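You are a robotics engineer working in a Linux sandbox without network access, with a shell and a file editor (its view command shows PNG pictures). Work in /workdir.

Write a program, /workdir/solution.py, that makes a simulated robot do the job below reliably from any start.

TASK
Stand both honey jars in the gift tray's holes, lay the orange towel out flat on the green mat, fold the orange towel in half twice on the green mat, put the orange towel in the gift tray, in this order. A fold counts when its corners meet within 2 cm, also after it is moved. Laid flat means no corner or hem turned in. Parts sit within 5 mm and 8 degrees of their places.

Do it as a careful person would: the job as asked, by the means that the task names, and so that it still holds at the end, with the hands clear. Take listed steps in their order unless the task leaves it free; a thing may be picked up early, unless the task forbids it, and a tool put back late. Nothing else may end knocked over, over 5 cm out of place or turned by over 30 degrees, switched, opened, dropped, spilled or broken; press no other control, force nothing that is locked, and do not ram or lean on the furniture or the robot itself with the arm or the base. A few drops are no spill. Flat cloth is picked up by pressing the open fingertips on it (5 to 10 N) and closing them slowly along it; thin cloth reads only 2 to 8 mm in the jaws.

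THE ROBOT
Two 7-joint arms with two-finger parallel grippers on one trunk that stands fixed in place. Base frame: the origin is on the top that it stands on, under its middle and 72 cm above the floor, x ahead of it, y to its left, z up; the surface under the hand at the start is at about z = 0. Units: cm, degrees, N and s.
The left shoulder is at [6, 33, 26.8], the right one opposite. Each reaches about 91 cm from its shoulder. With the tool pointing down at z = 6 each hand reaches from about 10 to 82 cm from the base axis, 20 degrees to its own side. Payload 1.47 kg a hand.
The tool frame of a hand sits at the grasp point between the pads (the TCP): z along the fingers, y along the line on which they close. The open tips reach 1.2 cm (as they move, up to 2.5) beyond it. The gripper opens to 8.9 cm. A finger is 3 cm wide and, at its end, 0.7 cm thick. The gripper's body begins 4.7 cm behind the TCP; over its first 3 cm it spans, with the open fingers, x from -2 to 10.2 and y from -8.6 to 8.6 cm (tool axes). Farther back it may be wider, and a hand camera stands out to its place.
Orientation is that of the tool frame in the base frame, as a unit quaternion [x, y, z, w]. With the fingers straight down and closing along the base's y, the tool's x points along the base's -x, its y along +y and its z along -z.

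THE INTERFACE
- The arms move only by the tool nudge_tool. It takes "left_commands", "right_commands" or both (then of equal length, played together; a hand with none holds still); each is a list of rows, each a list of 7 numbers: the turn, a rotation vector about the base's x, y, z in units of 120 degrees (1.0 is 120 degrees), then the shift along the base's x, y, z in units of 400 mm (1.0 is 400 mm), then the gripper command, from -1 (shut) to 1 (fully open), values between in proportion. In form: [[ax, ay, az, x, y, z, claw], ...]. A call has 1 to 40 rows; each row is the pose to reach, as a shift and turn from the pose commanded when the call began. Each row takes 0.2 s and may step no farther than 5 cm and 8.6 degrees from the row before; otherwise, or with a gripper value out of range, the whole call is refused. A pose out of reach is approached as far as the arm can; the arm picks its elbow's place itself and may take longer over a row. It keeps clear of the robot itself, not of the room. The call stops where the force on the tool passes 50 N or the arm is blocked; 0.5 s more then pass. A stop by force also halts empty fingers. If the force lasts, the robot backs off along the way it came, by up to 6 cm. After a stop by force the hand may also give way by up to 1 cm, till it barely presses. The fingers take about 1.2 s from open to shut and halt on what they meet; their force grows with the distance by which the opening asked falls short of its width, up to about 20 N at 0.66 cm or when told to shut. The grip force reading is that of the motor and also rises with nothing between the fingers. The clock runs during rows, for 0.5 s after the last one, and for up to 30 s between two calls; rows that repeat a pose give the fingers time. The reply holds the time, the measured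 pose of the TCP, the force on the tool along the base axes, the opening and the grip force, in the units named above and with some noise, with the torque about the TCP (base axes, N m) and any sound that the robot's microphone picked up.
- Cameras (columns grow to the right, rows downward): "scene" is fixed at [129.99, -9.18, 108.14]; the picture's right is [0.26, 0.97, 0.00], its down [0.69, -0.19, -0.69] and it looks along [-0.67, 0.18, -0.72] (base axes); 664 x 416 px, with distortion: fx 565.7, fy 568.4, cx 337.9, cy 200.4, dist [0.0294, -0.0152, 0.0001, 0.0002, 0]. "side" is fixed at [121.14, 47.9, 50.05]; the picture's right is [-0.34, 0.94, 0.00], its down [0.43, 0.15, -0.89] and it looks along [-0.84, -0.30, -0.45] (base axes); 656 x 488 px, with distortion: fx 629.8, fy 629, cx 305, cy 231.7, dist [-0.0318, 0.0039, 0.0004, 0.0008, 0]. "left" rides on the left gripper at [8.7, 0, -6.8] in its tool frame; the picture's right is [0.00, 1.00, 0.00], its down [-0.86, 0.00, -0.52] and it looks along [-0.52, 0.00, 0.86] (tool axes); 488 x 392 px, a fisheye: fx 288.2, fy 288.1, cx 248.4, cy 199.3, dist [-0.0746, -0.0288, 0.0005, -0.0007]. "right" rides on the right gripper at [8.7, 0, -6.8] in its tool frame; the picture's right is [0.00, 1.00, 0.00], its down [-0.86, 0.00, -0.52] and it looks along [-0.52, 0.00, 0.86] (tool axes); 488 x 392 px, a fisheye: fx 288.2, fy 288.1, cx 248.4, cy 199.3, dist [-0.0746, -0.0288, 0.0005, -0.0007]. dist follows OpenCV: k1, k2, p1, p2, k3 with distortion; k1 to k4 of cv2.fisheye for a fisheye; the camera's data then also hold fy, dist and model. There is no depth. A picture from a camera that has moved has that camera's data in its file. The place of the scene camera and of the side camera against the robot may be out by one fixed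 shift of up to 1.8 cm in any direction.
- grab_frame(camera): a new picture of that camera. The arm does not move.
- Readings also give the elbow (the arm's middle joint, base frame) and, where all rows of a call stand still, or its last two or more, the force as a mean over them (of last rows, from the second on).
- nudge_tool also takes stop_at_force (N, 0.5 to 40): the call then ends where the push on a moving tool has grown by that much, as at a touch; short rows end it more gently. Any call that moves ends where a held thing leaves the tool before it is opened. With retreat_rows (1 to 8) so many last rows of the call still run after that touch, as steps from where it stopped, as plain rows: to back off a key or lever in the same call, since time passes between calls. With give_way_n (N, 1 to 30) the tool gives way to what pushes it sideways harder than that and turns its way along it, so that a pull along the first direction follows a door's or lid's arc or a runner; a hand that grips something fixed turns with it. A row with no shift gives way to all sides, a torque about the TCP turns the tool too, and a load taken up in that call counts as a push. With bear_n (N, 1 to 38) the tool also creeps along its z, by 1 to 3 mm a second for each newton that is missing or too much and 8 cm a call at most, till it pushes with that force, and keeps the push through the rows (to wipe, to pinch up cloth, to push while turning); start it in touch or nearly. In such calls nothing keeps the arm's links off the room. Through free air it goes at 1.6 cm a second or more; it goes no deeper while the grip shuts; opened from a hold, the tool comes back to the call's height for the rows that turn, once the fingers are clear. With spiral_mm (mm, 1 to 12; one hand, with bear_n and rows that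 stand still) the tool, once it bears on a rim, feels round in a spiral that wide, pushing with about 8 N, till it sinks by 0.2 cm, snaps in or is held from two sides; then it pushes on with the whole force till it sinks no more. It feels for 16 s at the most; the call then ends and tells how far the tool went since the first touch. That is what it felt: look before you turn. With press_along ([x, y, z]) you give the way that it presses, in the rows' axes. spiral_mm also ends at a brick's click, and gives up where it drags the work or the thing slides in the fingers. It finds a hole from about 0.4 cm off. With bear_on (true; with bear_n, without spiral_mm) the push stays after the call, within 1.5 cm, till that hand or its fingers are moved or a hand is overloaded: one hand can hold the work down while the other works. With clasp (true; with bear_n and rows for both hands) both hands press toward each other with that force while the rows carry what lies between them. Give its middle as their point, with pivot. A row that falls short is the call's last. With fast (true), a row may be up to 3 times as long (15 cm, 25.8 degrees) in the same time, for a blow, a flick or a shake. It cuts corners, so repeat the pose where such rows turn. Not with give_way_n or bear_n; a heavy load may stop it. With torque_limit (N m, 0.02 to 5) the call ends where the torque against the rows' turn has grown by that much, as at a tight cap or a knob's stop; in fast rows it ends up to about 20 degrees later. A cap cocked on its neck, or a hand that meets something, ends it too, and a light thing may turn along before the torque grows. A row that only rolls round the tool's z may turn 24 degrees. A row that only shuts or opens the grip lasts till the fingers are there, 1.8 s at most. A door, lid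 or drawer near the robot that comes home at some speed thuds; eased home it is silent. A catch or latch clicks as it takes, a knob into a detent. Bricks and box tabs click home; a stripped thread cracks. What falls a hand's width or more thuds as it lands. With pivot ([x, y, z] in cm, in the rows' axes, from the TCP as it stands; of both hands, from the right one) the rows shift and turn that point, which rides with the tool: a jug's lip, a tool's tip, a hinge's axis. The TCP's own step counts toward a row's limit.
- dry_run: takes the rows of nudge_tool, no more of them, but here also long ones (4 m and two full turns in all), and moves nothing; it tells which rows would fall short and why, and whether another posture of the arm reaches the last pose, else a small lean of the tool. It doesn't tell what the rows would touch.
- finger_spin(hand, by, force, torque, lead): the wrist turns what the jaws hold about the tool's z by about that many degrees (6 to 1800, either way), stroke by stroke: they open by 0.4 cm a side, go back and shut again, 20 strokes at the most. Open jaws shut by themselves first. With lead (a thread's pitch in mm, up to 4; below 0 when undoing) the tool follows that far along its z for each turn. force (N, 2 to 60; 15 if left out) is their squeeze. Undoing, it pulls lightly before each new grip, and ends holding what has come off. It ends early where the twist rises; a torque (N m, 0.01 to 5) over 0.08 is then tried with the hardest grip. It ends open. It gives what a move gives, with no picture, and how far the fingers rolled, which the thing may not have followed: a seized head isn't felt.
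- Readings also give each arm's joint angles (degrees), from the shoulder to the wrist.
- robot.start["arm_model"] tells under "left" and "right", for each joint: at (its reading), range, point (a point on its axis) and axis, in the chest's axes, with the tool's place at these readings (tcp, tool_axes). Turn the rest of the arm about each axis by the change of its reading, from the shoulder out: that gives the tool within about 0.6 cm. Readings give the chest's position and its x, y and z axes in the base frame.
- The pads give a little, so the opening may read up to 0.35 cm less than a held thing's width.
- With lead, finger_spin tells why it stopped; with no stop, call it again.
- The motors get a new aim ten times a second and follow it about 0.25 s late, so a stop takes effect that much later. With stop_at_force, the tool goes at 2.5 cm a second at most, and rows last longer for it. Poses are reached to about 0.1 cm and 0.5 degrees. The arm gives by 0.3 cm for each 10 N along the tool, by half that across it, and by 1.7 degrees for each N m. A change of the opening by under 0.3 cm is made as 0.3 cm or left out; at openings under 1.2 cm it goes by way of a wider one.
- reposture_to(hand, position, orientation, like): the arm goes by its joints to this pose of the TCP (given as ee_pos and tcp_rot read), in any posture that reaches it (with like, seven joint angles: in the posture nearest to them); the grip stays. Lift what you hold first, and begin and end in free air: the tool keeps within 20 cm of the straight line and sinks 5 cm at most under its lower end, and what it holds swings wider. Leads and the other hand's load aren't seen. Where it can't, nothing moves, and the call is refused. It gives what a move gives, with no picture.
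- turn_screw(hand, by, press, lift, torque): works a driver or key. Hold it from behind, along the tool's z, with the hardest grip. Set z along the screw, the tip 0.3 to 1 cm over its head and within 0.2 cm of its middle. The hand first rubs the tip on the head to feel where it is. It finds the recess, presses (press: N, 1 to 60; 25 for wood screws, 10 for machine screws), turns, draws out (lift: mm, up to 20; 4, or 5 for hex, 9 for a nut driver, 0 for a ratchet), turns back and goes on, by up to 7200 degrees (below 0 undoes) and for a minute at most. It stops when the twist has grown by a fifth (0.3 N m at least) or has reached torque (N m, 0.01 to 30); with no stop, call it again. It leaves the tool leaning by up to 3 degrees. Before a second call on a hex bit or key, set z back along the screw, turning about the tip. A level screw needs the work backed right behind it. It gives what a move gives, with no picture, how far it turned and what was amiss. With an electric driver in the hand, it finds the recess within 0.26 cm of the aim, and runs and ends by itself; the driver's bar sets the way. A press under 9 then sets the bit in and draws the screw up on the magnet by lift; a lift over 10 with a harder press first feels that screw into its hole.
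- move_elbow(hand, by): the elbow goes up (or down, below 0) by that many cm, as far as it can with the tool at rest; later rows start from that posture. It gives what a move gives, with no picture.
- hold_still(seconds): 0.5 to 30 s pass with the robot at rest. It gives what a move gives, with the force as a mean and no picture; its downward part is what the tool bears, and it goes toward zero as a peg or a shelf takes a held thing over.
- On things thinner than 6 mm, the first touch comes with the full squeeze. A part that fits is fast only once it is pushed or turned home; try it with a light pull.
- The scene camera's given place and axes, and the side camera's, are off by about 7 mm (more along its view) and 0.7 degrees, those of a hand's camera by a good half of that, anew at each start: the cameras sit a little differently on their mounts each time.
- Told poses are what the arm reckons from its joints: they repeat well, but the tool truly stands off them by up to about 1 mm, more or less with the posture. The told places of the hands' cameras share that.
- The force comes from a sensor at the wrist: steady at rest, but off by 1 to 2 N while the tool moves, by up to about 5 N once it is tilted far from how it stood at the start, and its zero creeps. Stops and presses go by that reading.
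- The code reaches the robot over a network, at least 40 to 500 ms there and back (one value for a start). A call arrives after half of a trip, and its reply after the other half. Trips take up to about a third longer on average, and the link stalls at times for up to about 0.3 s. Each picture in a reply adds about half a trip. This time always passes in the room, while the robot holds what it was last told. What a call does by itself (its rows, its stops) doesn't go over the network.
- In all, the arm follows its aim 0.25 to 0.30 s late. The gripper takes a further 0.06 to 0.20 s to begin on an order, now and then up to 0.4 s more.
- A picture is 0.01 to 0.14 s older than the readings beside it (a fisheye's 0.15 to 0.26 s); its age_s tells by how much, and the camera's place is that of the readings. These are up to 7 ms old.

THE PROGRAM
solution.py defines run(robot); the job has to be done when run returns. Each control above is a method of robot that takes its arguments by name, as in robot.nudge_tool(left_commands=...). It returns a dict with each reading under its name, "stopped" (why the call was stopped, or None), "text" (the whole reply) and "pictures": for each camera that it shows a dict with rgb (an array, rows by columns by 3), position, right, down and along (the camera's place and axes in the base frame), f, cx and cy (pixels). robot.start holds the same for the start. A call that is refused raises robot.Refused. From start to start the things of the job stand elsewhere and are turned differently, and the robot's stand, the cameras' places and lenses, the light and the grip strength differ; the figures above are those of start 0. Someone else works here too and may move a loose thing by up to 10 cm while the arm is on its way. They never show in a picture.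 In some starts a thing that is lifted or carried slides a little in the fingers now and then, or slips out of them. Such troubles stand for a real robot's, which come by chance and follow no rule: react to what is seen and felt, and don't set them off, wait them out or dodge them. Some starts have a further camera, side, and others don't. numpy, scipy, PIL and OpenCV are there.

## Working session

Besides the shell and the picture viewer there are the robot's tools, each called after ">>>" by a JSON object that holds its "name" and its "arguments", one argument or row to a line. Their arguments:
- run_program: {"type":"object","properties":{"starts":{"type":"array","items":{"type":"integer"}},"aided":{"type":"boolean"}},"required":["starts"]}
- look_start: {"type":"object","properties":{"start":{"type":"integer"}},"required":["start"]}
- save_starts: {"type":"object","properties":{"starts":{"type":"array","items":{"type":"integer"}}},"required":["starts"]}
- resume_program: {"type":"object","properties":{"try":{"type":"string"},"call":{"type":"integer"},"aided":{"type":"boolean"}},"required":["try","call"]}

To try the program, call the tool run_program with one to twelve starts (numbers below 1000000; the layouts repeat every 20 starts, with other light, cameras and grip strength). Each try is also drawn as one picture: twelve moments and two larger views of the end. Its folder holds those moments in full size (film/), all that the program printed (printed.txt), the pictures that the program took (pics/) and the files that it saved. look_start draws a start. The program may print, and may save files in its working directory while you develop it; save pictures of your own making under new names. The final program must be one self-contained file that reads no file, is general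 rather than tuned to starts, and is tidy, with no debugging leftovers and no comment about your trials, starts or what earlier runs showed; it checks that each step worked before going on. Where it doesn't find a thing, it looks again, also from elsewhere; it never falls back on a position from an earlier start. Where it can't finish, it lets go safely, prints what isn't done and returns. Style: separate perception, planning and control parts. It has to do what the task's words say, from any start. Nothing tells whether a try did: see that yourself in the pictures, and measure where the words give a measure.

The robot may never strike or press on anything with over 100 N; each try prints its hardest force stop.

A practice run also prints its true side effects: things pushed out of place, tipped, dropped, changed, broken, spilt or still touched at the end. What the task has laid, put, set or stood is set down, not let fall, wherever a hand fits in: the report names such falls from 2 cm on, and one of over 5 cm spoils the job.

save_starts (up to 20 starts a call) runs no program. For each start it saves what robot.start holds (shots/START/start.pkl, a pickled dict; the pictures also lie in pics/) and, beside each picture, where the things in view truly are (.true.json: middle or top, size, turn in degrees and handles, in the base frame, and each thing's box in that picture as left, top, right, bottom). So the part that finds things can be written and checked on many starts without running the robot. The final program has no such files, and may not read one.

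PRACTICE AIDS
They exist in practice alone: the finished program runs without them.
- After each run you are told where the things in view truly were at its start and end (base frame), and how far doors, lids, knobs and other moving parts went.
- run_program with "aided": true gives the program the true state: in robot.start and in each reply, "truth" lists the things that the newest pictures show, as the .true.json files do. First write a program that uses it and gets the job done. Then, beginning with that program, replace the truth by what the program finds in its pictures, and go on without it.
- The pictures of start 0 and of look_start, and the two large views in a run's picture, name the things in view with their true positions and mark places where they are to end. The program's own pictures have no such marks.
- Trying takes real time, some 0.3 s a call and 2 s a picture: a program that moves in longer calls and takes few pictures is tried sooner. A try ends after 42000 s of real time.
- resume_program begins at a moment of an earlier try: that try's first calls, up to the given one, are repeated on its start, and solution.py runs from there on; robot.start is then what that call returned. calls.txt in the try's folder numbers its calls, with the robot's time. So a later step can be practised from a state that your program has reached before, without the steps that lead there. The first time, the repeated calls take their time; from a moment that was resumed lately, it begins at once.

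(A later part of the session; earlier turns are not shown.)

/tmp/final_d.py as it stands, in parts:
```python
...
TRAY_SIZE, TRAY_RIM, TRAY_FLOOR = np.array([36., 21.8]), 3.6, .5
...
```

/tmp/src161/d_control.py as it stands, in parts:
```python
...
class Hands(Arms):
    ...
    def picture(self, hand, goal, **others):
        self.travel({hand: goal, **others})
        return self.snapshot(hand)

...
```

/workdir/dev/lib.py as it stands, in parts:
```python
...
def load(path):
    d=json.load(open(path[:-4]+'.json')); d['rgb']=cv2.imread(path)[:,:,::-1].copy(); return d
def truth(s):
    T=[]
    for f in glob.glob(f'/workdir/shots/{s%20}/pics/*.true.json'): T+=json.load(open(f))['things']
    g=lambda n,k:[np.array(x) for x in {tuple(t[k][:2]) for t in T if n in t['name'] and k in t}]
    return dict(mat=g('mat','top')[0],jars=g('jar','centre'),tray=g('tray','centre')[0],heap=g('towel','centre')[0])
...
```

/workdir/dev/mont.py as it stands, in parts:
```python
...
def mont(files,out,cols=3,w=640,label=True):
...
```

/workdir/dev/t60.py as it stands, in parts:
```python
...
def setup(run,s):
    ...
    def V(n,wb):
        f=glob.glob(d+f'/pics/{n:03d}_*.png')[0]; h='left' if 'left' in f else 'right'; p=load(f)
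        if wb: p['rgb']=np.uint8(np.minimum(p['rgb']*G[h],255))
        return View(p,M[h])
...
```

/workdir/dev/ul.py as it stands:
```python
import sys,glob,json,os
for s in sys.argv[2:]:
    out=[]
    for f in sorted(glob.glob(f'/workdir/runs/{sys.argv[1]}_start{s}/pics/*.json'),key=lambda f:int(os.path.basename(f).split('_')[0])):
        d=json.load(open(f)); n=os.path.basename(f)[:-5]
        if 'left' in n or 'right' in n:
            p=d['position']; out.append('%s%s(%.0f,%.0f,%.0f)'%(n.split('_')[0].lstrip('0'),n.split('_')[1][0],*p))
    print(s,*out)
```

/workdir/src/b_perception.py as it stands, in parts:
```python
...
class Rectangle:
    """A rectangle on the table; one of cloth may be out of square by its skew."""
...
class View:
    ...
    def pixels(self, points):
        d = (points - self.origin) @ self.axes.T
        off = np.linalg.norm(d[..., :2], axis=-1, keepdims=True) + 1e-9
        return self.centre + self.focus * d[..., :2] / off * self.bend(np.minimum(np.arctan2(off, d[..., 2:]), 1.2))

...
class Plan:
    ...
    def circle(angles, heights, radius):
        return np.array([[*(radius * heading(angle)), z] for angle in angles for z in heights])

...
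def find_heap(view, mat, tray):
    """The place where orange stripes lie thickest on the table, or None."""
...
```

>>> {"name": "run_program", "arguments": {
  "starts": [542,549,550,551,552,553,554,555,556,557,558,559]
}}

```text
start 542: the program ran to its end; ended at 714 s after 277 calls; force stops 0; side effects: none; picture: runs/165_start542/film.png
truly, at the start (base frame, cm): little honey jar middle [45.1, 14.2, 3.8], turned 58.0 degrees; little honey jar middle [41.0, 26.5, 3.8], turned 93.0 degrees; orange towel middle [49.5, -27.0, 2.1], its own corners [[38.7, -36.2, 0.6], [40.2, -27.8, 0.1], [61.4, -21.7, 0.7], [45.2, -31.2, 5.6]], 20% lying open; green mat top [40.0, 5.5, 0.0], turned 90.0 degrees; gift tray top [47.5, 43.0, 0.5], turned 90.0 degrees; gift tray middle [44.0, 43.0, 1.8], turned 90.0 degrees
truly, at the end (base frame, cm): little honey jar middle [29.9, 36.0, 4.3], turned 91.0 degrees; little honey jar middle [30.0, 49.9, 4.3], turned 139.0 degrees; orange towel middle [47.4, 43.0, 1.2], its own corners [[38.6, 35.1, 0.6], [38.0, 35.1, 1.1], [38.4, 34.7, 1.1], [38.6, 34.8, 0.8]], 24% lying open; green mat top [40.0, 5.5, 0.0], turned 90.0 degrees; gift tray top [47.5, 43.0, 0.5], turned 90.0 degrees; gift tray middle [44.0, 43.0, 1.8], turned 90.0 degrees

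start 549: the program ran to its end; ended at 2429 s after 764 calls; force stops 0; side effects: none; picture: runs/165_start549/film.png
truly, at the start (base frame, cm): little honey jar middle [31.9, 21.9, 3.8], turned 71.0 degrees; little honey jar middle [35.3, 31.7, 3.8], turned 54.0 degrees; orange towel middle [39.5, -17.0, 2.1], its own corners [[28.7, -26.2, 0.6], [30.3, -17.8, 0.1], [51.4, -11.7, 0.7], [35.3, -21.1, 5.6]], 20% lying open; green mat top [30.0, 15.5, 0.0], turned 90.0 degrees; gift tray top [37.4, 53.0, 0.5], turned 90.0 degrees; gift tray middle [34.0, 53.0, 1.8], turned 90.0 degrees
truly, at the end (base frame, cm): little honey jar middle [20.0, 60.0, 4.3], turned 157.0 degrees; little honey jar middle [19.9, 46.0, 4.3], turned 70.0 degrees; orange towel middle [34.7, 1.2, 1.1], its own corners [[50.3, -5.4, 1.7], [37.5, -22.7, 0.1], [34.4, 14.0, 0.1], [33.4, 15.8, 0.1]], 53% lying open; green mat top [30.0, 15.5, 0.0], turned 90.0 degrees; gift tray top [37.5, 53.0, 0.5], turned 90.0 degrees; gift tray middle [34.0, 53.0, 1.8], turned 90.0 degrees
Starting the towel anew, because stopped in row 10 (left hand): the held thing left the tool; the commanded pose is now the measured one
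Starting the towel anew, because the towel did not open out
Starting the towel anew, because fell short
Starting the towel anew, because the hands do not hold a long hem
Starting the towel anew, because the towel is out of shape
Starting the towel anew, because the towel does not come up evenly
Not done, because it takes too long: lay the towel flat, fold it twice and put it in the tray

start 550: the program ran to its end; ended at 2381 s after 955 calls; force stops 1, the hardest at 71 N; side effects: none; picture: runs/165_start550/film.png
truly, at the start (base frame, cm): little honey jar middle [35.6, 19.3, 3.8], turned 72.0 degrees; little honey jar middle [34.8, 32.1, 3.8], turned 77.0 degrees; orange towel middle [44.5, -22.0, 2.1], its own corners [[33.7, -31.2, 0.6], [35.2, -22.8, 0.1], [56.4, -16.7, 0.7], [40.2, -26.2, 5.6]], 20% lying open; green mat top [35.0, 10.5, 0.0], turned 90.0 degrees; gift tray top [42.5, 48.0, 0.5], turned 90.0 degrees; gift tray middle [39.0, 48.0, 1.8], turned 90.0 degrees
truly, at the end (base frame, cm): little honey jar middle [25.0, 41.0, 4.3], turned 103.0 degrees; little honey jar middle [24.8, 54.9, 4.3], turned 129.0 degrees; orange towel middle [42.7, 47.9, 1.0], its own corners [[33.3, 39.8, 0.6], [33.8, 39.4, 1.6], [33.7, 39.2, 1.4], [33.6, 39.3, 0.9]], 26% lying open; green mat top [35.0, 10.5, 0.0], turned 90.0 degrees; gift tray top [42.5, 48.0, 0.5], turned 90.0 degrees; gift tray middle [39.1, 48.0, 1.8], turned 90.0 degrees
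Starting the towel anew, because the corners of the folds do not meet
Starting the towel anew, because fell short
Starting the towel anew, because the fingers are empty
Starting the towel anew, because the fingers are empty
Starting the towel anew, because fell short
Starting the towel anew, because the fingers are empty
Starting the towel anew, because the fingers are empty
Starting the towel anew, because fell short
Starting the towel anew, because fell short
Starting the towel anew, because the fingers are empty
Starting the towel anew, because fell short
Starting the towel anew, because fell short
Starting the towel anew, because the fingers are empty
Starting the towel anew, because the fingers are empty
Starting the towel anew, because the fingers are empty
Starting the towel anew, because the fingers are empty
Starting the towel anew, because fell short
Starting the towel anew, because fell short
Starting the towel anew, because fell short
Starting the towel anew, because fell short
Starting the towel anew, because the fingers are empty
Starting the towel anew, because the fingers are empty
Starting the towel anew, because fell short
Starting the towel anew, because fell short
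Starting the towel anew, because the fingers are empty
Not done, because it takes too long: lay the towel flat, fold it twice and put it in the tray

start 551: the program ran to its end; ended at 637 s after 234 calls; force stops 0; side effects: none; picture: runs/165_start551/film.png
truly, at the start (base frame, cm): little honey jar middle [34.2, 24.0, 3.8], turned 64.0 degrees; little honey jar middle [38.9, 32.5, 3.8], turned 115.0 degrees; orange towel middle [44.5, -17.0, 2.1], its own corners [[33.7, -26.2, 0.6], [35.3, -17.8, 0.1], [56.4, -11.7, 0.7], [40.2, -21.2, 5.6]], 20% lying open; green mat top [35.0, 15.5, 0.0], turned 90.0 degrees; gift tray top [42.5, 53.0, 0.5], turned 90.0 degrees; gift tray middle [39.0, 53.0, 1.8], turned 90.0 degrees
truly, at the end (base frame, cm): little honey jar middle [24.9, 46.0, 4.3], turned 117.0 degrees; little honey jar middle [24.9, 60.0, 4.3], turned 157.0 degrees; orange towel middle [42.6, 52.7, 1.5], its own corners [[33.2, 45.3, 1.2], [33.2, 45.0, 0.6], [33.4, 44.5, 0.7], [33.6, 44.5, 1.4]], 22% lying open; green mat top [35.0, 15.5, 0.0], turned 90.0 degrees; gift tray top [42.5, 53.0, 0.5], turned 90.0 degrees; gift tray middle [39.0, 53.0, 1.8], turned 90.0 degrees

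start 552: the program ran to its end; ended at 2402 s after 925 calls; force stops 0; side effects: none; picture: runs/165_start552/film.png
truly, at the start (base frame, cm): little honey jar middle [43.3, 15.1, 3.8], turned 74.0 degrees; little honey jar middle [38.1, 25.2, 3.8], turned 78.0 degrees; orange towel middle [49.5, -27.0, 2.1], its own corners [[38.7, -36.2, 0.6], [40.3, -27.8, 0.1], [61.4, -21.7, 0.7], [45.3, -31.1, 5.6]], 20% lying open; green mat top [40.0, 5.5, 0.0], turned 90.0 degrees; gift tray top [47.4, 43.0, 0.5], turned 90.0 degrees; gift tray middle [44.0, 43.0, 1.8], turned 90.0 degrees
truly, at the end (base frame, cm): little honey jar middle [29.7, 36.1, 4.3], turned 118.0 degrees; little honey jar middle [29.9, 50.1, 4.3], turned 127.0 degrees; orange towel middle [40.9, 5.1, 0.2], its own corners [[25.4, -16.5, 0.1], [56.6, -16.3, 0.1], [56.6, 26.5, 0.1], [26.9, 24.8, 0.1]], 98% lying open; green mat top [40.0, 5.5, 0.0], turned 90.0 degrees; gift tray top [47.5, 43.0, 0.5], turned 90.0 degrees; gift tray middle [44.0, 43.0, 1.8], turned 90.0 degrees
Starting the towel anew, because the fingers are empty
Starting the towel anew, because the corners of the folds do not meet
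Starting the towel anew, because the fingers are empty
Starting the towel anew, because the towel does not come up evenly
Starting the towel anew, because stopped in row 11 (right hand): the held thing left the tool; the commanded pose is now the measured one
Starting the towel anew, because the fingers are empty
Not done, because it takes too long: lay the towel flat, fold it twice and put it in the tray

start 553: the program ran to its end; ended at 869 s after 296 calls; force stops 0; side effects: none; picture: runs/165_start553/film.png
truly, at the start (base frame, cm): little honey jar middle [33.6, 19.1, 3.8], turned 96.0 degrees; little honey jar middle [36.3, 29.7, 3.8], turned 122.0 degrees; orange towel middle [44.5, -22.0, 2.1], its own corners [[33.7, -31.2, 0.6], [35.2, -22.8, 0.1], [56.4, -16.7, 0.7], [40.2, -26.2, 5.6]], 20% lying open; green mat top [35.0, 10.5, 0.0], turned 90.0 degrees; gift tray top [42.5, 48.0, 0.5], turned 90.0 degrees; gift tray middle [39.0, 48.0, 1.8], turned 90.0 degrees
truly, at the end (base frame, cm): little honey jar middle [24.7, 41.5, 4.3], turned 146.0 degrees; little honey jar middle [24.7, 55.3, 4.3], turned 147.0 degrees; orange towel middle [42.7, 48.5, 1.3], its own corners [[34.0, 40.5, 0.6], [33.6, 40.7, 1.7], [33.9, 40.2, 1.5], [34.4, 40.1, 0.7]], 23% lying open; green mat top [35.0, 10.5, 0.0], turned 90.0 degrees; gift tray top [42.5, 48.2, 0.5], turned 90.0 degrees; gift tray middle [39.0, 48.2, 1.8], turned 90.0 degrees

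start 554: the program ran to its end; ended at 2387 s after 823 calls; force stops 0; side effects: none; picture: runs/165_start554/film.png
truly, at the start (base frame, cm): little honey jar middle [32.8, 25.5, 3.8], turned 64.0 degrees; little honey jar middle [39.9, 36.0, 3.8], turned 54.0 degrees; orange towel middle [44.5, -17.0, 2.1], its own corners [[33.7, -26.2, 0.6], [35.3, -17.8, 0.1], [56.4, -11.7, 0.7], [40.2, -21.2, 5.6]], 20% lying open; green mat top [35.0, 15.5, 0.0], turned 90.0 degrees; gift tray top [42.5, 53.0, 0.5], turned 90.0 degrees; gift tray middle [39.0, 53.0, 1.8], turned 90.0 degrees
truly, at the end (base frame, cm): little honey jar middle [24.8, 46.5, 4.3], turned 115.0 degrees; little honey jar middle [24.8, 60.3, 4.3], turned 101.0 degrees; orange towel middle [39.2, 7.8, 0.4], its own corners [[29.3, -0.4, 0.2], [29.6, -0.6, 0.2], [28.1, 0.7, 0.5], [29.5, 0.0, 0.1]], 27% lying open; green mat top [35.0, 15.5, 0.0], turned 90.0 degrees; gift tray top [42.5, 53.2, 0.5], turned 90.0 degrees; gift tray middle [39.0, 53.2, 1.8], turned 90.0 degrees
Starting the towel anew, because fell short
Starting the towel anew, because the fingers are empty
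Starting the towel anew, because the towel is not where it should be
Starting the towel anew, because the corners of the folds do not meet
Starting the towel anew, because the fingers are empty
Not done, because it takes too long: lay the towel flat, fold it twice and put it in the tray

start 555: the program ran to its end; ended at 761 s after 250 calls; force stops 0; side effects: none; picture: runs/165_start555/film.png
truly, at the start (base frame, cm): little honey jar middle [41.4, 16.6, 3.8], turned 103.0 degrees; little honey jar middle [39.2, 25.0, 3.8], turned 66.0 degrees; orange towel middle [49.5, -27.0, 2.1], its own corners [[38.7, -36.2, 0.6], [40.2, -27.8, 0.1], [61.4, -21.7, 0.7], [45.2, -31.2, 5.6]], 20% lying open; green mat top [40.0, 5.5, 0.0], turned 90.0 degrees; gift tray top [47.5, 43.0, 0.5], turned 90.0 degrees; gift tray middle [44.0, 43.0, 1.8], turned 90.0 degrees
truly, at the end (base frame, cm): little honey jar middle [29.9, 35.9, 4.3], turned 136.0 degrees; little honey jar middle [30.0, 49.9, 4.3], turned 144.0 degrees; orange towel middle [47.8, 43.3, 0.9], its own corners [[38.3, 35.5, 0.6], [38.0, 35.3, 1.1], [38.5, 35.1, 1.0], [38.3, 35.3, 0.8]], 26% lying open; green mat top [40.0, 5.5, 0.0], turned 90.0 degrees; gift tray top [47.5, 43.0, 0.5], turned 90.0 degrees; gift tray middle [44.0, 43.0, 1.8], turned 90.0 degrees

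start 556: the program ran to its end; ended at 1612 s after 585 calls; force stops 0; side effects: none; picture: runs/165_start556/film.png
truly, at the start (base frame, cm): little honey jar middle [20.8, 20.2, 3.8], turned 124.0 degrees; little honey jar middle [23.8, 37.1, 3.8], turned 96.0 degrees; orange towel middle [29.5, -17.0, 2.1], its own corners [[18.7, -26.2, 0.6], [20.3, -17.8, 0.1], [41.4, -11.7, 0.7], [25.2, -21.2, 5.6]], 20% lying open; green mat top [20.0, 15.5, 0.0], turned 90.0 degrees; gift tray top [27.5, 53.0, 0.5], turned 90.0 degrees; gift tray middle [24.0, 53.0, 1.8], turned 90.0 degrees
truly, at the end (base frame, cm): little honey jar middle [9.8, 60.1, 4.3], turned -69.0 degrees; little honey jar middle [9.7, 46.1, 4.3], turned 156.0 degrees; orange towel middle [27.7, 53.1, 1.0], its own corners [[18.7, 44.6, 0.6], [19.5, 44.8, 1.4], [19.0, 44.0, 1.3], [18.8, 44.4, 0.7]], 25% lying open; green mat top [20.0, 15.5, 0.0], turned 90.0 degrees; gift tray top [27.5, 53.0, 0.5], turned 90.0 degrees; gift tray middle [24.0, 53.0, 1.8], turned 90.0 degrees
Starting the towel anew, because the fingers are empty
Starting the towel anew, because the corners of the fold do not meet
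Starting the towel anew, because stopped in row 18 (left hand): the held thing left the tool; the commanded pose is now the measured one
Starting the towel anew, because the towel is not where it should be
Starting the towel anew, because the hands do not hold a long hem

start 557: the program ran to its end; ended at 1117 s after 378 calls; force stops 0; side effects: none; picture: runs/165_start557/film.png
truly, at the start (base frame, cm): little honey jar middle [18.4, 22.1, 3.8], turned 60.0 degrees; little honey jar middle [24.8, 31.5, 3.8], turned 77.0 degrees; orange towel middle [29.5, -17.0, 2.1], its own corners [[18.7, -26.2, 0.6], [20.3, -17.8, 0.1], [41.4, -11.7, 0.7], [25.2, -21.2, 5.6]], 20% lying open; green mat top [20.0, 15.5, 0.0], turned 90.0 degrees; gift tray top [27.5, 53.0, 0.5], turned 90.0 degrees; gift tray middle [24.0, 53.0, 1.8], turned 90.0 degrees
truly, at the end (base frame, cm): little honey jar middle [9.9, 59.7, 4.3], turned -138.0 degrees; little honey jar middle [9.9, 46.0, 4.3], turned 155.0 degrees; orange towel middle [27.4, 52.4, 1.0], its own corners [[18.6, 43.4, 0.6], [18.7, 43.7, 2.7], [19.4, 43.0, 1.3], [19.0, 43.1, 0.9]], 26% lying open; green mat top [20.0, 15.5, 0.0], turned 90.0 degrees; gift tray top [27.5, 53.0, 0.5], turned 90.0 degrees; gift tray middle [24.0, 53.0, 1.8], turned 90.0 degrees
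Starting the towel anew, because the hands do not hold a long hem

start 558: the program ran to its end; ended at 866 s after 307 calls; force stops 0; side effects: none; picture: runs/165_start558/film.png
truly, at the start (base frame, cm): little honey jar middle [32.9, 20.7, 3.8], turned 115.0 degrees; little honey jar middle [33.3, 29.1, 3.8], turned 80.0 degrees; orange towel middle [44.5, -22.0, 2.1], its own corners [[33.7, -31.2, 0.6], [35.2, -22.8, 0.1], [56.4, -16.7, 0.7], [40.2, -26.2, 5.6]], 20% lying open; green mat top [35.0, 10.5, 0.0], turned 90.0 degrees; gift tray top [42.5, 48.0, 0.5], turned 90.0 degrees; gift tray middle [39.0, 48.0, 1.8], turned 90.0 degrees
truly, at the end (base frame, cm): little honey jar middle [24.3, 41.1, 4.3], turned 162.0 degrees; little honey jar middle [24.8, 55.1, 4.3], turned 141.0 degrees; orange towel middle [42.8, 48.3, 0.9], its own corners [[32.9, 40.6, 0.6], [32.5, 40.6, 1.3], [32.7, 40.0, 1.0], [32.9, 40.2, 0.9]], 26% lying open; green mat top [35.0, 10.5, 0.0], turned 90.0 degrees; gift tray top [42.5, 47.6, 0.5], turned 88.0 degrees; gift tray middle [39.0, 47.7, 1.8], turned 88.0 degrees

start 559: the program ran to its end; ended at 2381 s after 741 calls; force stops 0; side effects: none; picture: runs/165_start559/film.png
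truly, at the start (base frame, cm): little honey jar middle [30.2, 20.6, 3.8], turned 126.0 degrees; little honey jar middle [28.6, 34.8, 3.8], turned 96.0 degrees; orange towel middle [39.5, -17.0, 2.1], its own corners [[28.7, -26.2, 0.6], [30.3, -17.8, 0.1], [51.4, -11.7, 0.7], [35.3, -21.1, 5.6]], 20% lying open; green mat top [30.0, 15.5, 0.0], turned 90.0 degrees; gift tray top [37.4, 53.0, 0.5], turned 90.0 degrees; gift tray middle [34.0, 53.0, 1.8], turned 90.0 degrees
truly, at the end (base frame, cm): little honey jar middle [19.8, 61.0, 4.3], turned -146.0 degrees; little honey jar middle [19.3, 47.2, 4.3], turned 144.0 degrees; orange towel middle [34.9, 7.2, 0.4], its own corners [[25.3, -1.8, 0.8], [25.6, -1.5, 0.6], [25.1, -0.9, 0.1], [25.6, -1.0, 1.5]], 27% lying open; green mat top [30.0, 15.5, 0.0], turned 90.0 degrees; gift tray top [37.3, 53.6, 0.5], turned 89.0 degrees; gift tray middle [33.8, 53.7, 1.8], turned 89.0 degrees
Starting the towel anew, because the corners of the folds do not meet
Starting the towel anew, because the towel is out of shape
Starting the towel anew, because the towel is out of shape
Not done, because it takes too long: lay the towel flat, fold it twice and put it in the tray
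```

```bash
cd /workdir; cp /tmp/final_d.py solution.py
```

```text
(no output)
```

```bash
cd /workdir; python3 dev/ul.py 165 550 | sed 's/[()]/ /g; s/  / /g' | cut -c300-1500; cat > dev/t76.py <<'E'
exec(open('/workdir/dev/t60.py').read().split("if __name__")[0])
s=550; d=f'/workdir/runs/165_start{s}'; mat,brink,V=setup(165,s); tray=Rectangle(truth(s)['tray'],0.,TRAY_SIZE); print(mat.middle,brink)
J=sorted((int(os.path.basename(f).split('_')[0]),json.load(open(f))['position'],'left' in f) for f in glob.glob(d+'/pics/*t.json'))
tr=[n for n,p,l in J if l and abs(p[2]-31)<1 and p[1]>mat.middle[1]+30 and n>150]; print(tr); ims=[]
for n in tr[:6]: ims.append(V(n,1).picture['rgb'][:,:,::-1].copy())
for n,p,l in [j for j in J if j[0]>tr[0] and abs(j[1][2]-44)<1][:6]:
    v=V(n,1); h=find_heap(v,mat,tray); print(n,np.round(p),h); im=v.picture['rgb'][:,:,::-1].copy()
    if h is not None: cv2.circle(im,tuple(v.pixels(np.r_[h,2.]).astype(int).tolist()),8,(255,0,0),3)
    ims.append(im)
mont(ims,'/workdir/dev/m.png',4,400)
E
python3 dev/t76.py
```

```text
7,25,40 93l 52,20,24 105l 32,36,24 108r 40,-12,44 120l 36,-0,36 132r 36,8,36 134r 36,8,36 150r 34,-15,16 156r 44,-2,36 175l 44,13,42 187l 39,10,46 192l 39,10,46 199l 39,10,46 201l 39,10,46 221l 45,3,37 228l 44,3,38 231l 43,3,10 232r 62,3,10 249l 48,0,29 269l 39,4,29 271l 42,9,10 273l 39,4,29 276l 39,48,44 278l 44,48,31 280l 39,3,29 301l 44,48,31 311l 44,48,31 322l 44,48,31 332l 44,48,31 343l 44,48,31 350r 40,-12,44 362r 40,-12,44 364l 40,16,44 366r 50,-25,44 368r 30,-30,44 381r 40,-12,44 383l 40,16,44 385r 50,-25,44 387r 30,-30,44 412r 40,-11,44 424r 40,-12,44 426l 40,16,44 428r 50,-25,44 430r 30,-30,44 443r 40,-12,44 445l 40,15,44 447r 50,-25,44 449r 30,-30,44 514r 40,-12,44 525r 40,-12,44 527l 40,16,44 529r 50,-25,44 531r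 30,-30,44 556r 40,-12,44 567r 40,-12,44 579r 40,-12,44 581l 40,16,44 583r 50,-25,44 585r 30,-30,44 598r 40,-12,44 600l 40,16,44 602r 50,-25,44 604r 30,-29,44 628r 40,-12,44 630l 40,16,44 632r 50,-25,44 634r 30,-30,44 659r 40,-12,44 661l 40,16,44 663r 50,-25,44 665r 30,-30,44 678r 40,-12,44 689r 40,-12,44 700r 40,-12,44 712r 40,-12,44 723r 40,-12,44 725l 40,16,44 727r 50,-25,44 729r 30,-30,44 742r 40,-12,44 744l 40,16,44 746r 50,-24,44 748r 30,-30,44 760r 40,-12,4
[34.97 10.53] 59.917802801517475
[278, 301, 311, 322, 332, 343, 793, 988, 1010]
350 [ 40. -12.  44.] [-5.34 -1.47]
362 [ 40. -12.  44.] None
364 [40. 16. 44.] None
366 [ 50. -25.  44.] None
368 [ 30. -30.  44.] [-15.35 -26.44]
381 [ 40. -12.  44.] None
```

View /workdir/dev/m.png

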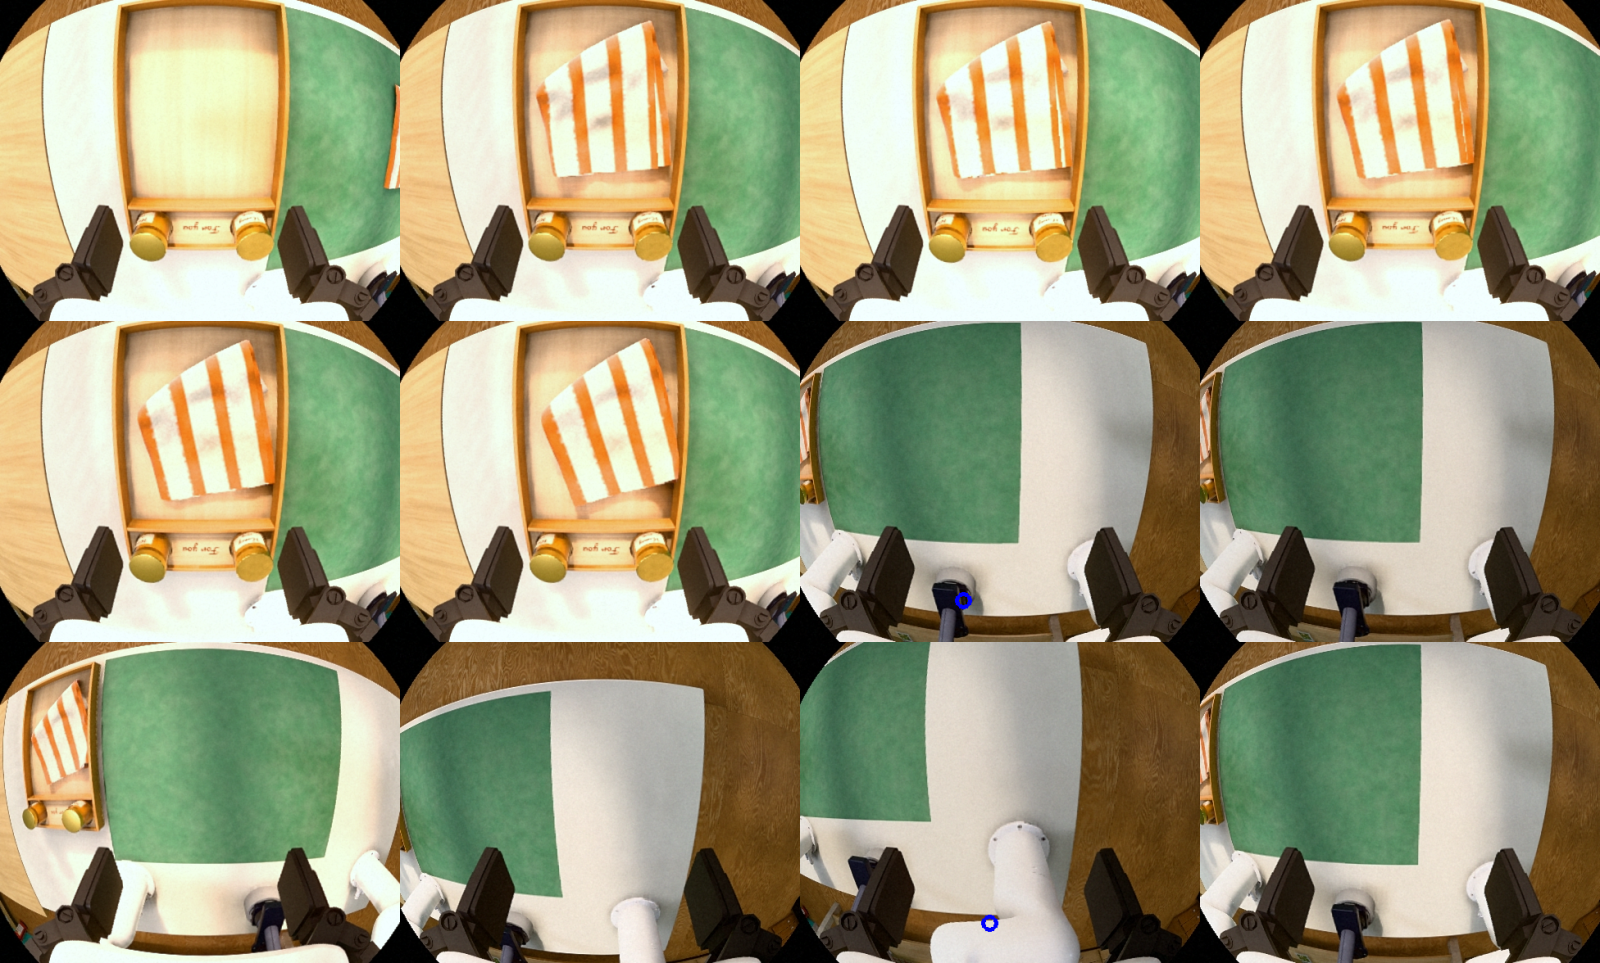

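```bash
cd /workdir; ls; ls src dev | head -150; wc -l solution.py src/*; grep -n "def find_heap" -A45 src/b_perception.py; grep -n "PATIENCE\|FOOT_RADIUS\|^SHOULDER" src/*.py
```

```text
data.jsonl
dev
keep
log.txt
pics
runs
shots
solution.py
src
start0
dev:
a.txt
all0.png
all1.png
base0.py
build.sh
cam.py
cn.py
dg.py
dz.py
e1.py
e10.py
e11.py
e12.py
e13.py
e14.py
e15.py
e16.py
e17.py
e2.py
e3.py
e4.py
e5.py
e6.py
e7.py
e8.py
e9.py
ed.py
edge.py
ev.sh
f1.py
f2.py
f3.py
f4.py
f5.py
fc.py
fd.py
ir.py
jarpics.pkl
kin.py
l.sh
last.sh
lay.py
lib.py
lids.pkl
lm.py
lp.py
lq.py
m.png
m2.png
mont.py
mq.py
ms.py
neg.npy
nf.py
pe.py
pk.py
pos.npy
pq.py
pv.py
q.py
queue.json
s.py
s2.py
se.py
sil.py
sj.sh
sp.py
sq.py
st.py
sv.py
t1.py
t10.py
t11.py
t12.py
t13.py
t14.py
t15.py
t16.py
t17.py
t18.py
t19.py
t2.py
t20.py
t21.py
t22.py
t23.py
t3.py
t4.py
t40.py
t41.py
t42.py
t43.py
t44.py
t45.py
t46.py
t47.py
t48.py
t49.py
t5.py
t50.py
t51.py
t52.py
t53.py
t54.py
t55.py
t56.py
t57.py
t58.py
t59.py
t6.py
t60.py
t61.py
t62.py
t63.py
t64.py
t65.py
t66.py
t67.py
t68.py
t69.py
t7.py
t70.py
t71.py
t72.py
t73.py
t74.py
t75.py
t76.py
t8.py
t9.py
tp.py
tr.py
trace.py
tt.py
ub.py
ul.py
up.py
x1.py
x2.py
x3.py
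x4.py
x5.py
x6.py
y1.py
y2.py
y2lib.py
y3.py
y4.py
y5.py
  1742 solution.py
    58 src/a_head.py
   535 src/b_perception.py
   307 src/c_planning.py
   259 src/d_control.py
   583 src/e_job.py
  3484 total
363:def find_heap(view, mat, tray):
364-    """The place where orange stripes lie thickest on the table, or None."""
365-    plan = Plan(view, view.origin[:2], 45., 2., .25)
366-    warm = warmth(plan.blur(plan.rgb, .2))
367-    pale_or_green = (warm < .22) & (plan.rgb.max(-1) > 45) & plan.seen
368-    table = plan.morph(plan.morph(pale_or_green, cv2.MORPH_OPEN, .8), cv2.MORPH_CLOSE, 5.)
369-    stripes = is_orange(plan.rgb) & table & plan.seen & (tray.outside(plan.xy) > 2.5) & (mat.outside(plan.xy) < 30)
370-    density = plan.blur(stripes, 3.)
371-    return plan.xy[np.unravel_index(density.argmax(), density.shape)] if density.max() > .08 else None
372-
373-
374-def clear_of_robot(xy):
375-    return np.min([np.linalg.norm(xy - foot, axis=-1) for foot in FEET], axis=0) - FOOT_RADIUS
376-
377-
378-def stripe_bearing(view, xy):
379-    """The bearing of the towel's stripes round that place, from -90 to 90; they run along its long hems."""
380-    return np.degrees(np.angle(-edge_directions(Plan(view, xy, 3.5, 1.)).sum())) / 2
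381-
382-
383-def stripe_phase(points, warmths, xy, across):
384-    """Where the stripes lie round xy, from the warmths of the cloth at those points, as a complex number."""
385-    depth, along = np.moveaxis((points - xy) @ np.c_[across, normal(across)], -1, 0)
386-    window = (np.abs(depth) < STRIPE_PITCH / 2) & (np.abs(along) < 1.2)
387-    if not window.any():
388-        raise Setback('the towel is out of shape')
389-    return (warmths[window] - warmths[window].mean()) @ np.exp(2j * np.pi * depth[window] / STRIPE_PITCH)
390-
391-
392-def between_fingers(view, tips, across):
393-    """The place about which the edges of the two open fingertips are seen to mirror each other."""
394-    aside = np.linspace(-4., 4., 201)
395-    strip = tips + np.dstack(np.meshgrid(aside, np.linspace(-.7, 0., 12))) @ [[*across, 0.], [*normal(across), 0.]]
396-    rgb = cv2.remap(np.float32(view.picture['rgb']), np.float32(view.pixels(strip)), None, cv2.INTER_LINEAR)
397-    steps = np.gradient(np.log(rgb.max(-1).mean(0) + 25.))
398-    mirrored = np.convolve(np.maximum(steps, 0.) * (aside < -2.), np.maximum(-steps, 0.) * (aside > 2.), 'same')
399-    return tips[:2] + aside[mirrored.argmax()] / 2 * across
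400-
401-
402-def finger_offset(view, tips, cloth, across):
403-    """How far open fingertips, just over the cloth, truly stand from their told place, across the stripes."""
404-    between = between_fingers(view, tips, across)
405-    plan = Plan(view, between, 4., .4, .04)
406-    seen = stripe_phase(plan.xy, warmth(plan.rgb), between, across)
407-    return np.angle(stripe_phase(cloth.inside, cloth.warmth, tips[:2], across) * seen.conj()) / (2 * np.pi) * STRIPE_PITCH
408-
src/a_head.py:17:SHOULDER = {'left': np.array([6., 33.]), 'right': np.array([6., -33.])}
src/a_head.py:18:FEET, FOOT_RADIUS = (*SHOULDER.values(), np.zeros(2)), 6.3
src/a_head.py:33:ATTEMPTS, PATIENCE = 30, 7000.
src/b_perception.py:375:    return np.min([np.linalg.norm(xy - foot, axis=-1) for foot in FEET], axis=0) - FOOT_RADIUS
src/c_planning.py:292:    foot = SHOULDER['left'][0] + FOOT_RADIUS
src/e_job.py:19:        if self.hands.readings['time'] > PATIENCE:
src/e_job.py:566:                if attempt == ATTEMPTS - 1 or now > PATIENCE:
```

```bash
cd /workdir; cat dev/build.sh; cat dev/t76.py
```

```text
#!/bin/bash
# usage: build.sh [dev files...]
cd /workdir; cat src/[a-e]_*.py "$@" > solution.py; python3 -m pyflakes solution.py 2>/dev/null; python3 -c "import solution"
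exec(open('/workdir/dev/t60.py').read().split("if __name__")[0])
s=550; d=f'/workdir/runs/165_start{s}'; mat,brink,V=setup(165,s); tray=Rectangle(truth(s)['tray'],0.,TRAY_SIZE); print(mat.middle,brink)
J=sorted((int(os.path.basename(f).split('_')[0]),json.load(open(f))['position'],'left' in f) for f in glob.glob(d+'/pics/*t.json'))
tr=[n for n,p,l in J if l and abs(p[2]-31)<1 and p[1]>mat.middle[1]+30 and n>150]; print(tr); ims=[]
for n in tr[:6]: ims.append(V(n,1).picture['rgb'][:,:,::-1].copy())
for n,p,l in [j for j in J if j[0]>tr[0] and abs(j[1][2]-44)<1][:6]:
    v=V(n,1); h=find_heap(v,mat,tray); print(n,np.round(p),h); im=v.picture['rgb'][:,:,::-1].copy()
    if h is not None: cv2.circle(im,tuple(v.pixels(np.r_[h,2.]).astype(int).tolist()),8,(255,0,0),3)
    ims.append(im)
mont(ims,'/workdir/dev/m.png',4,400)
```

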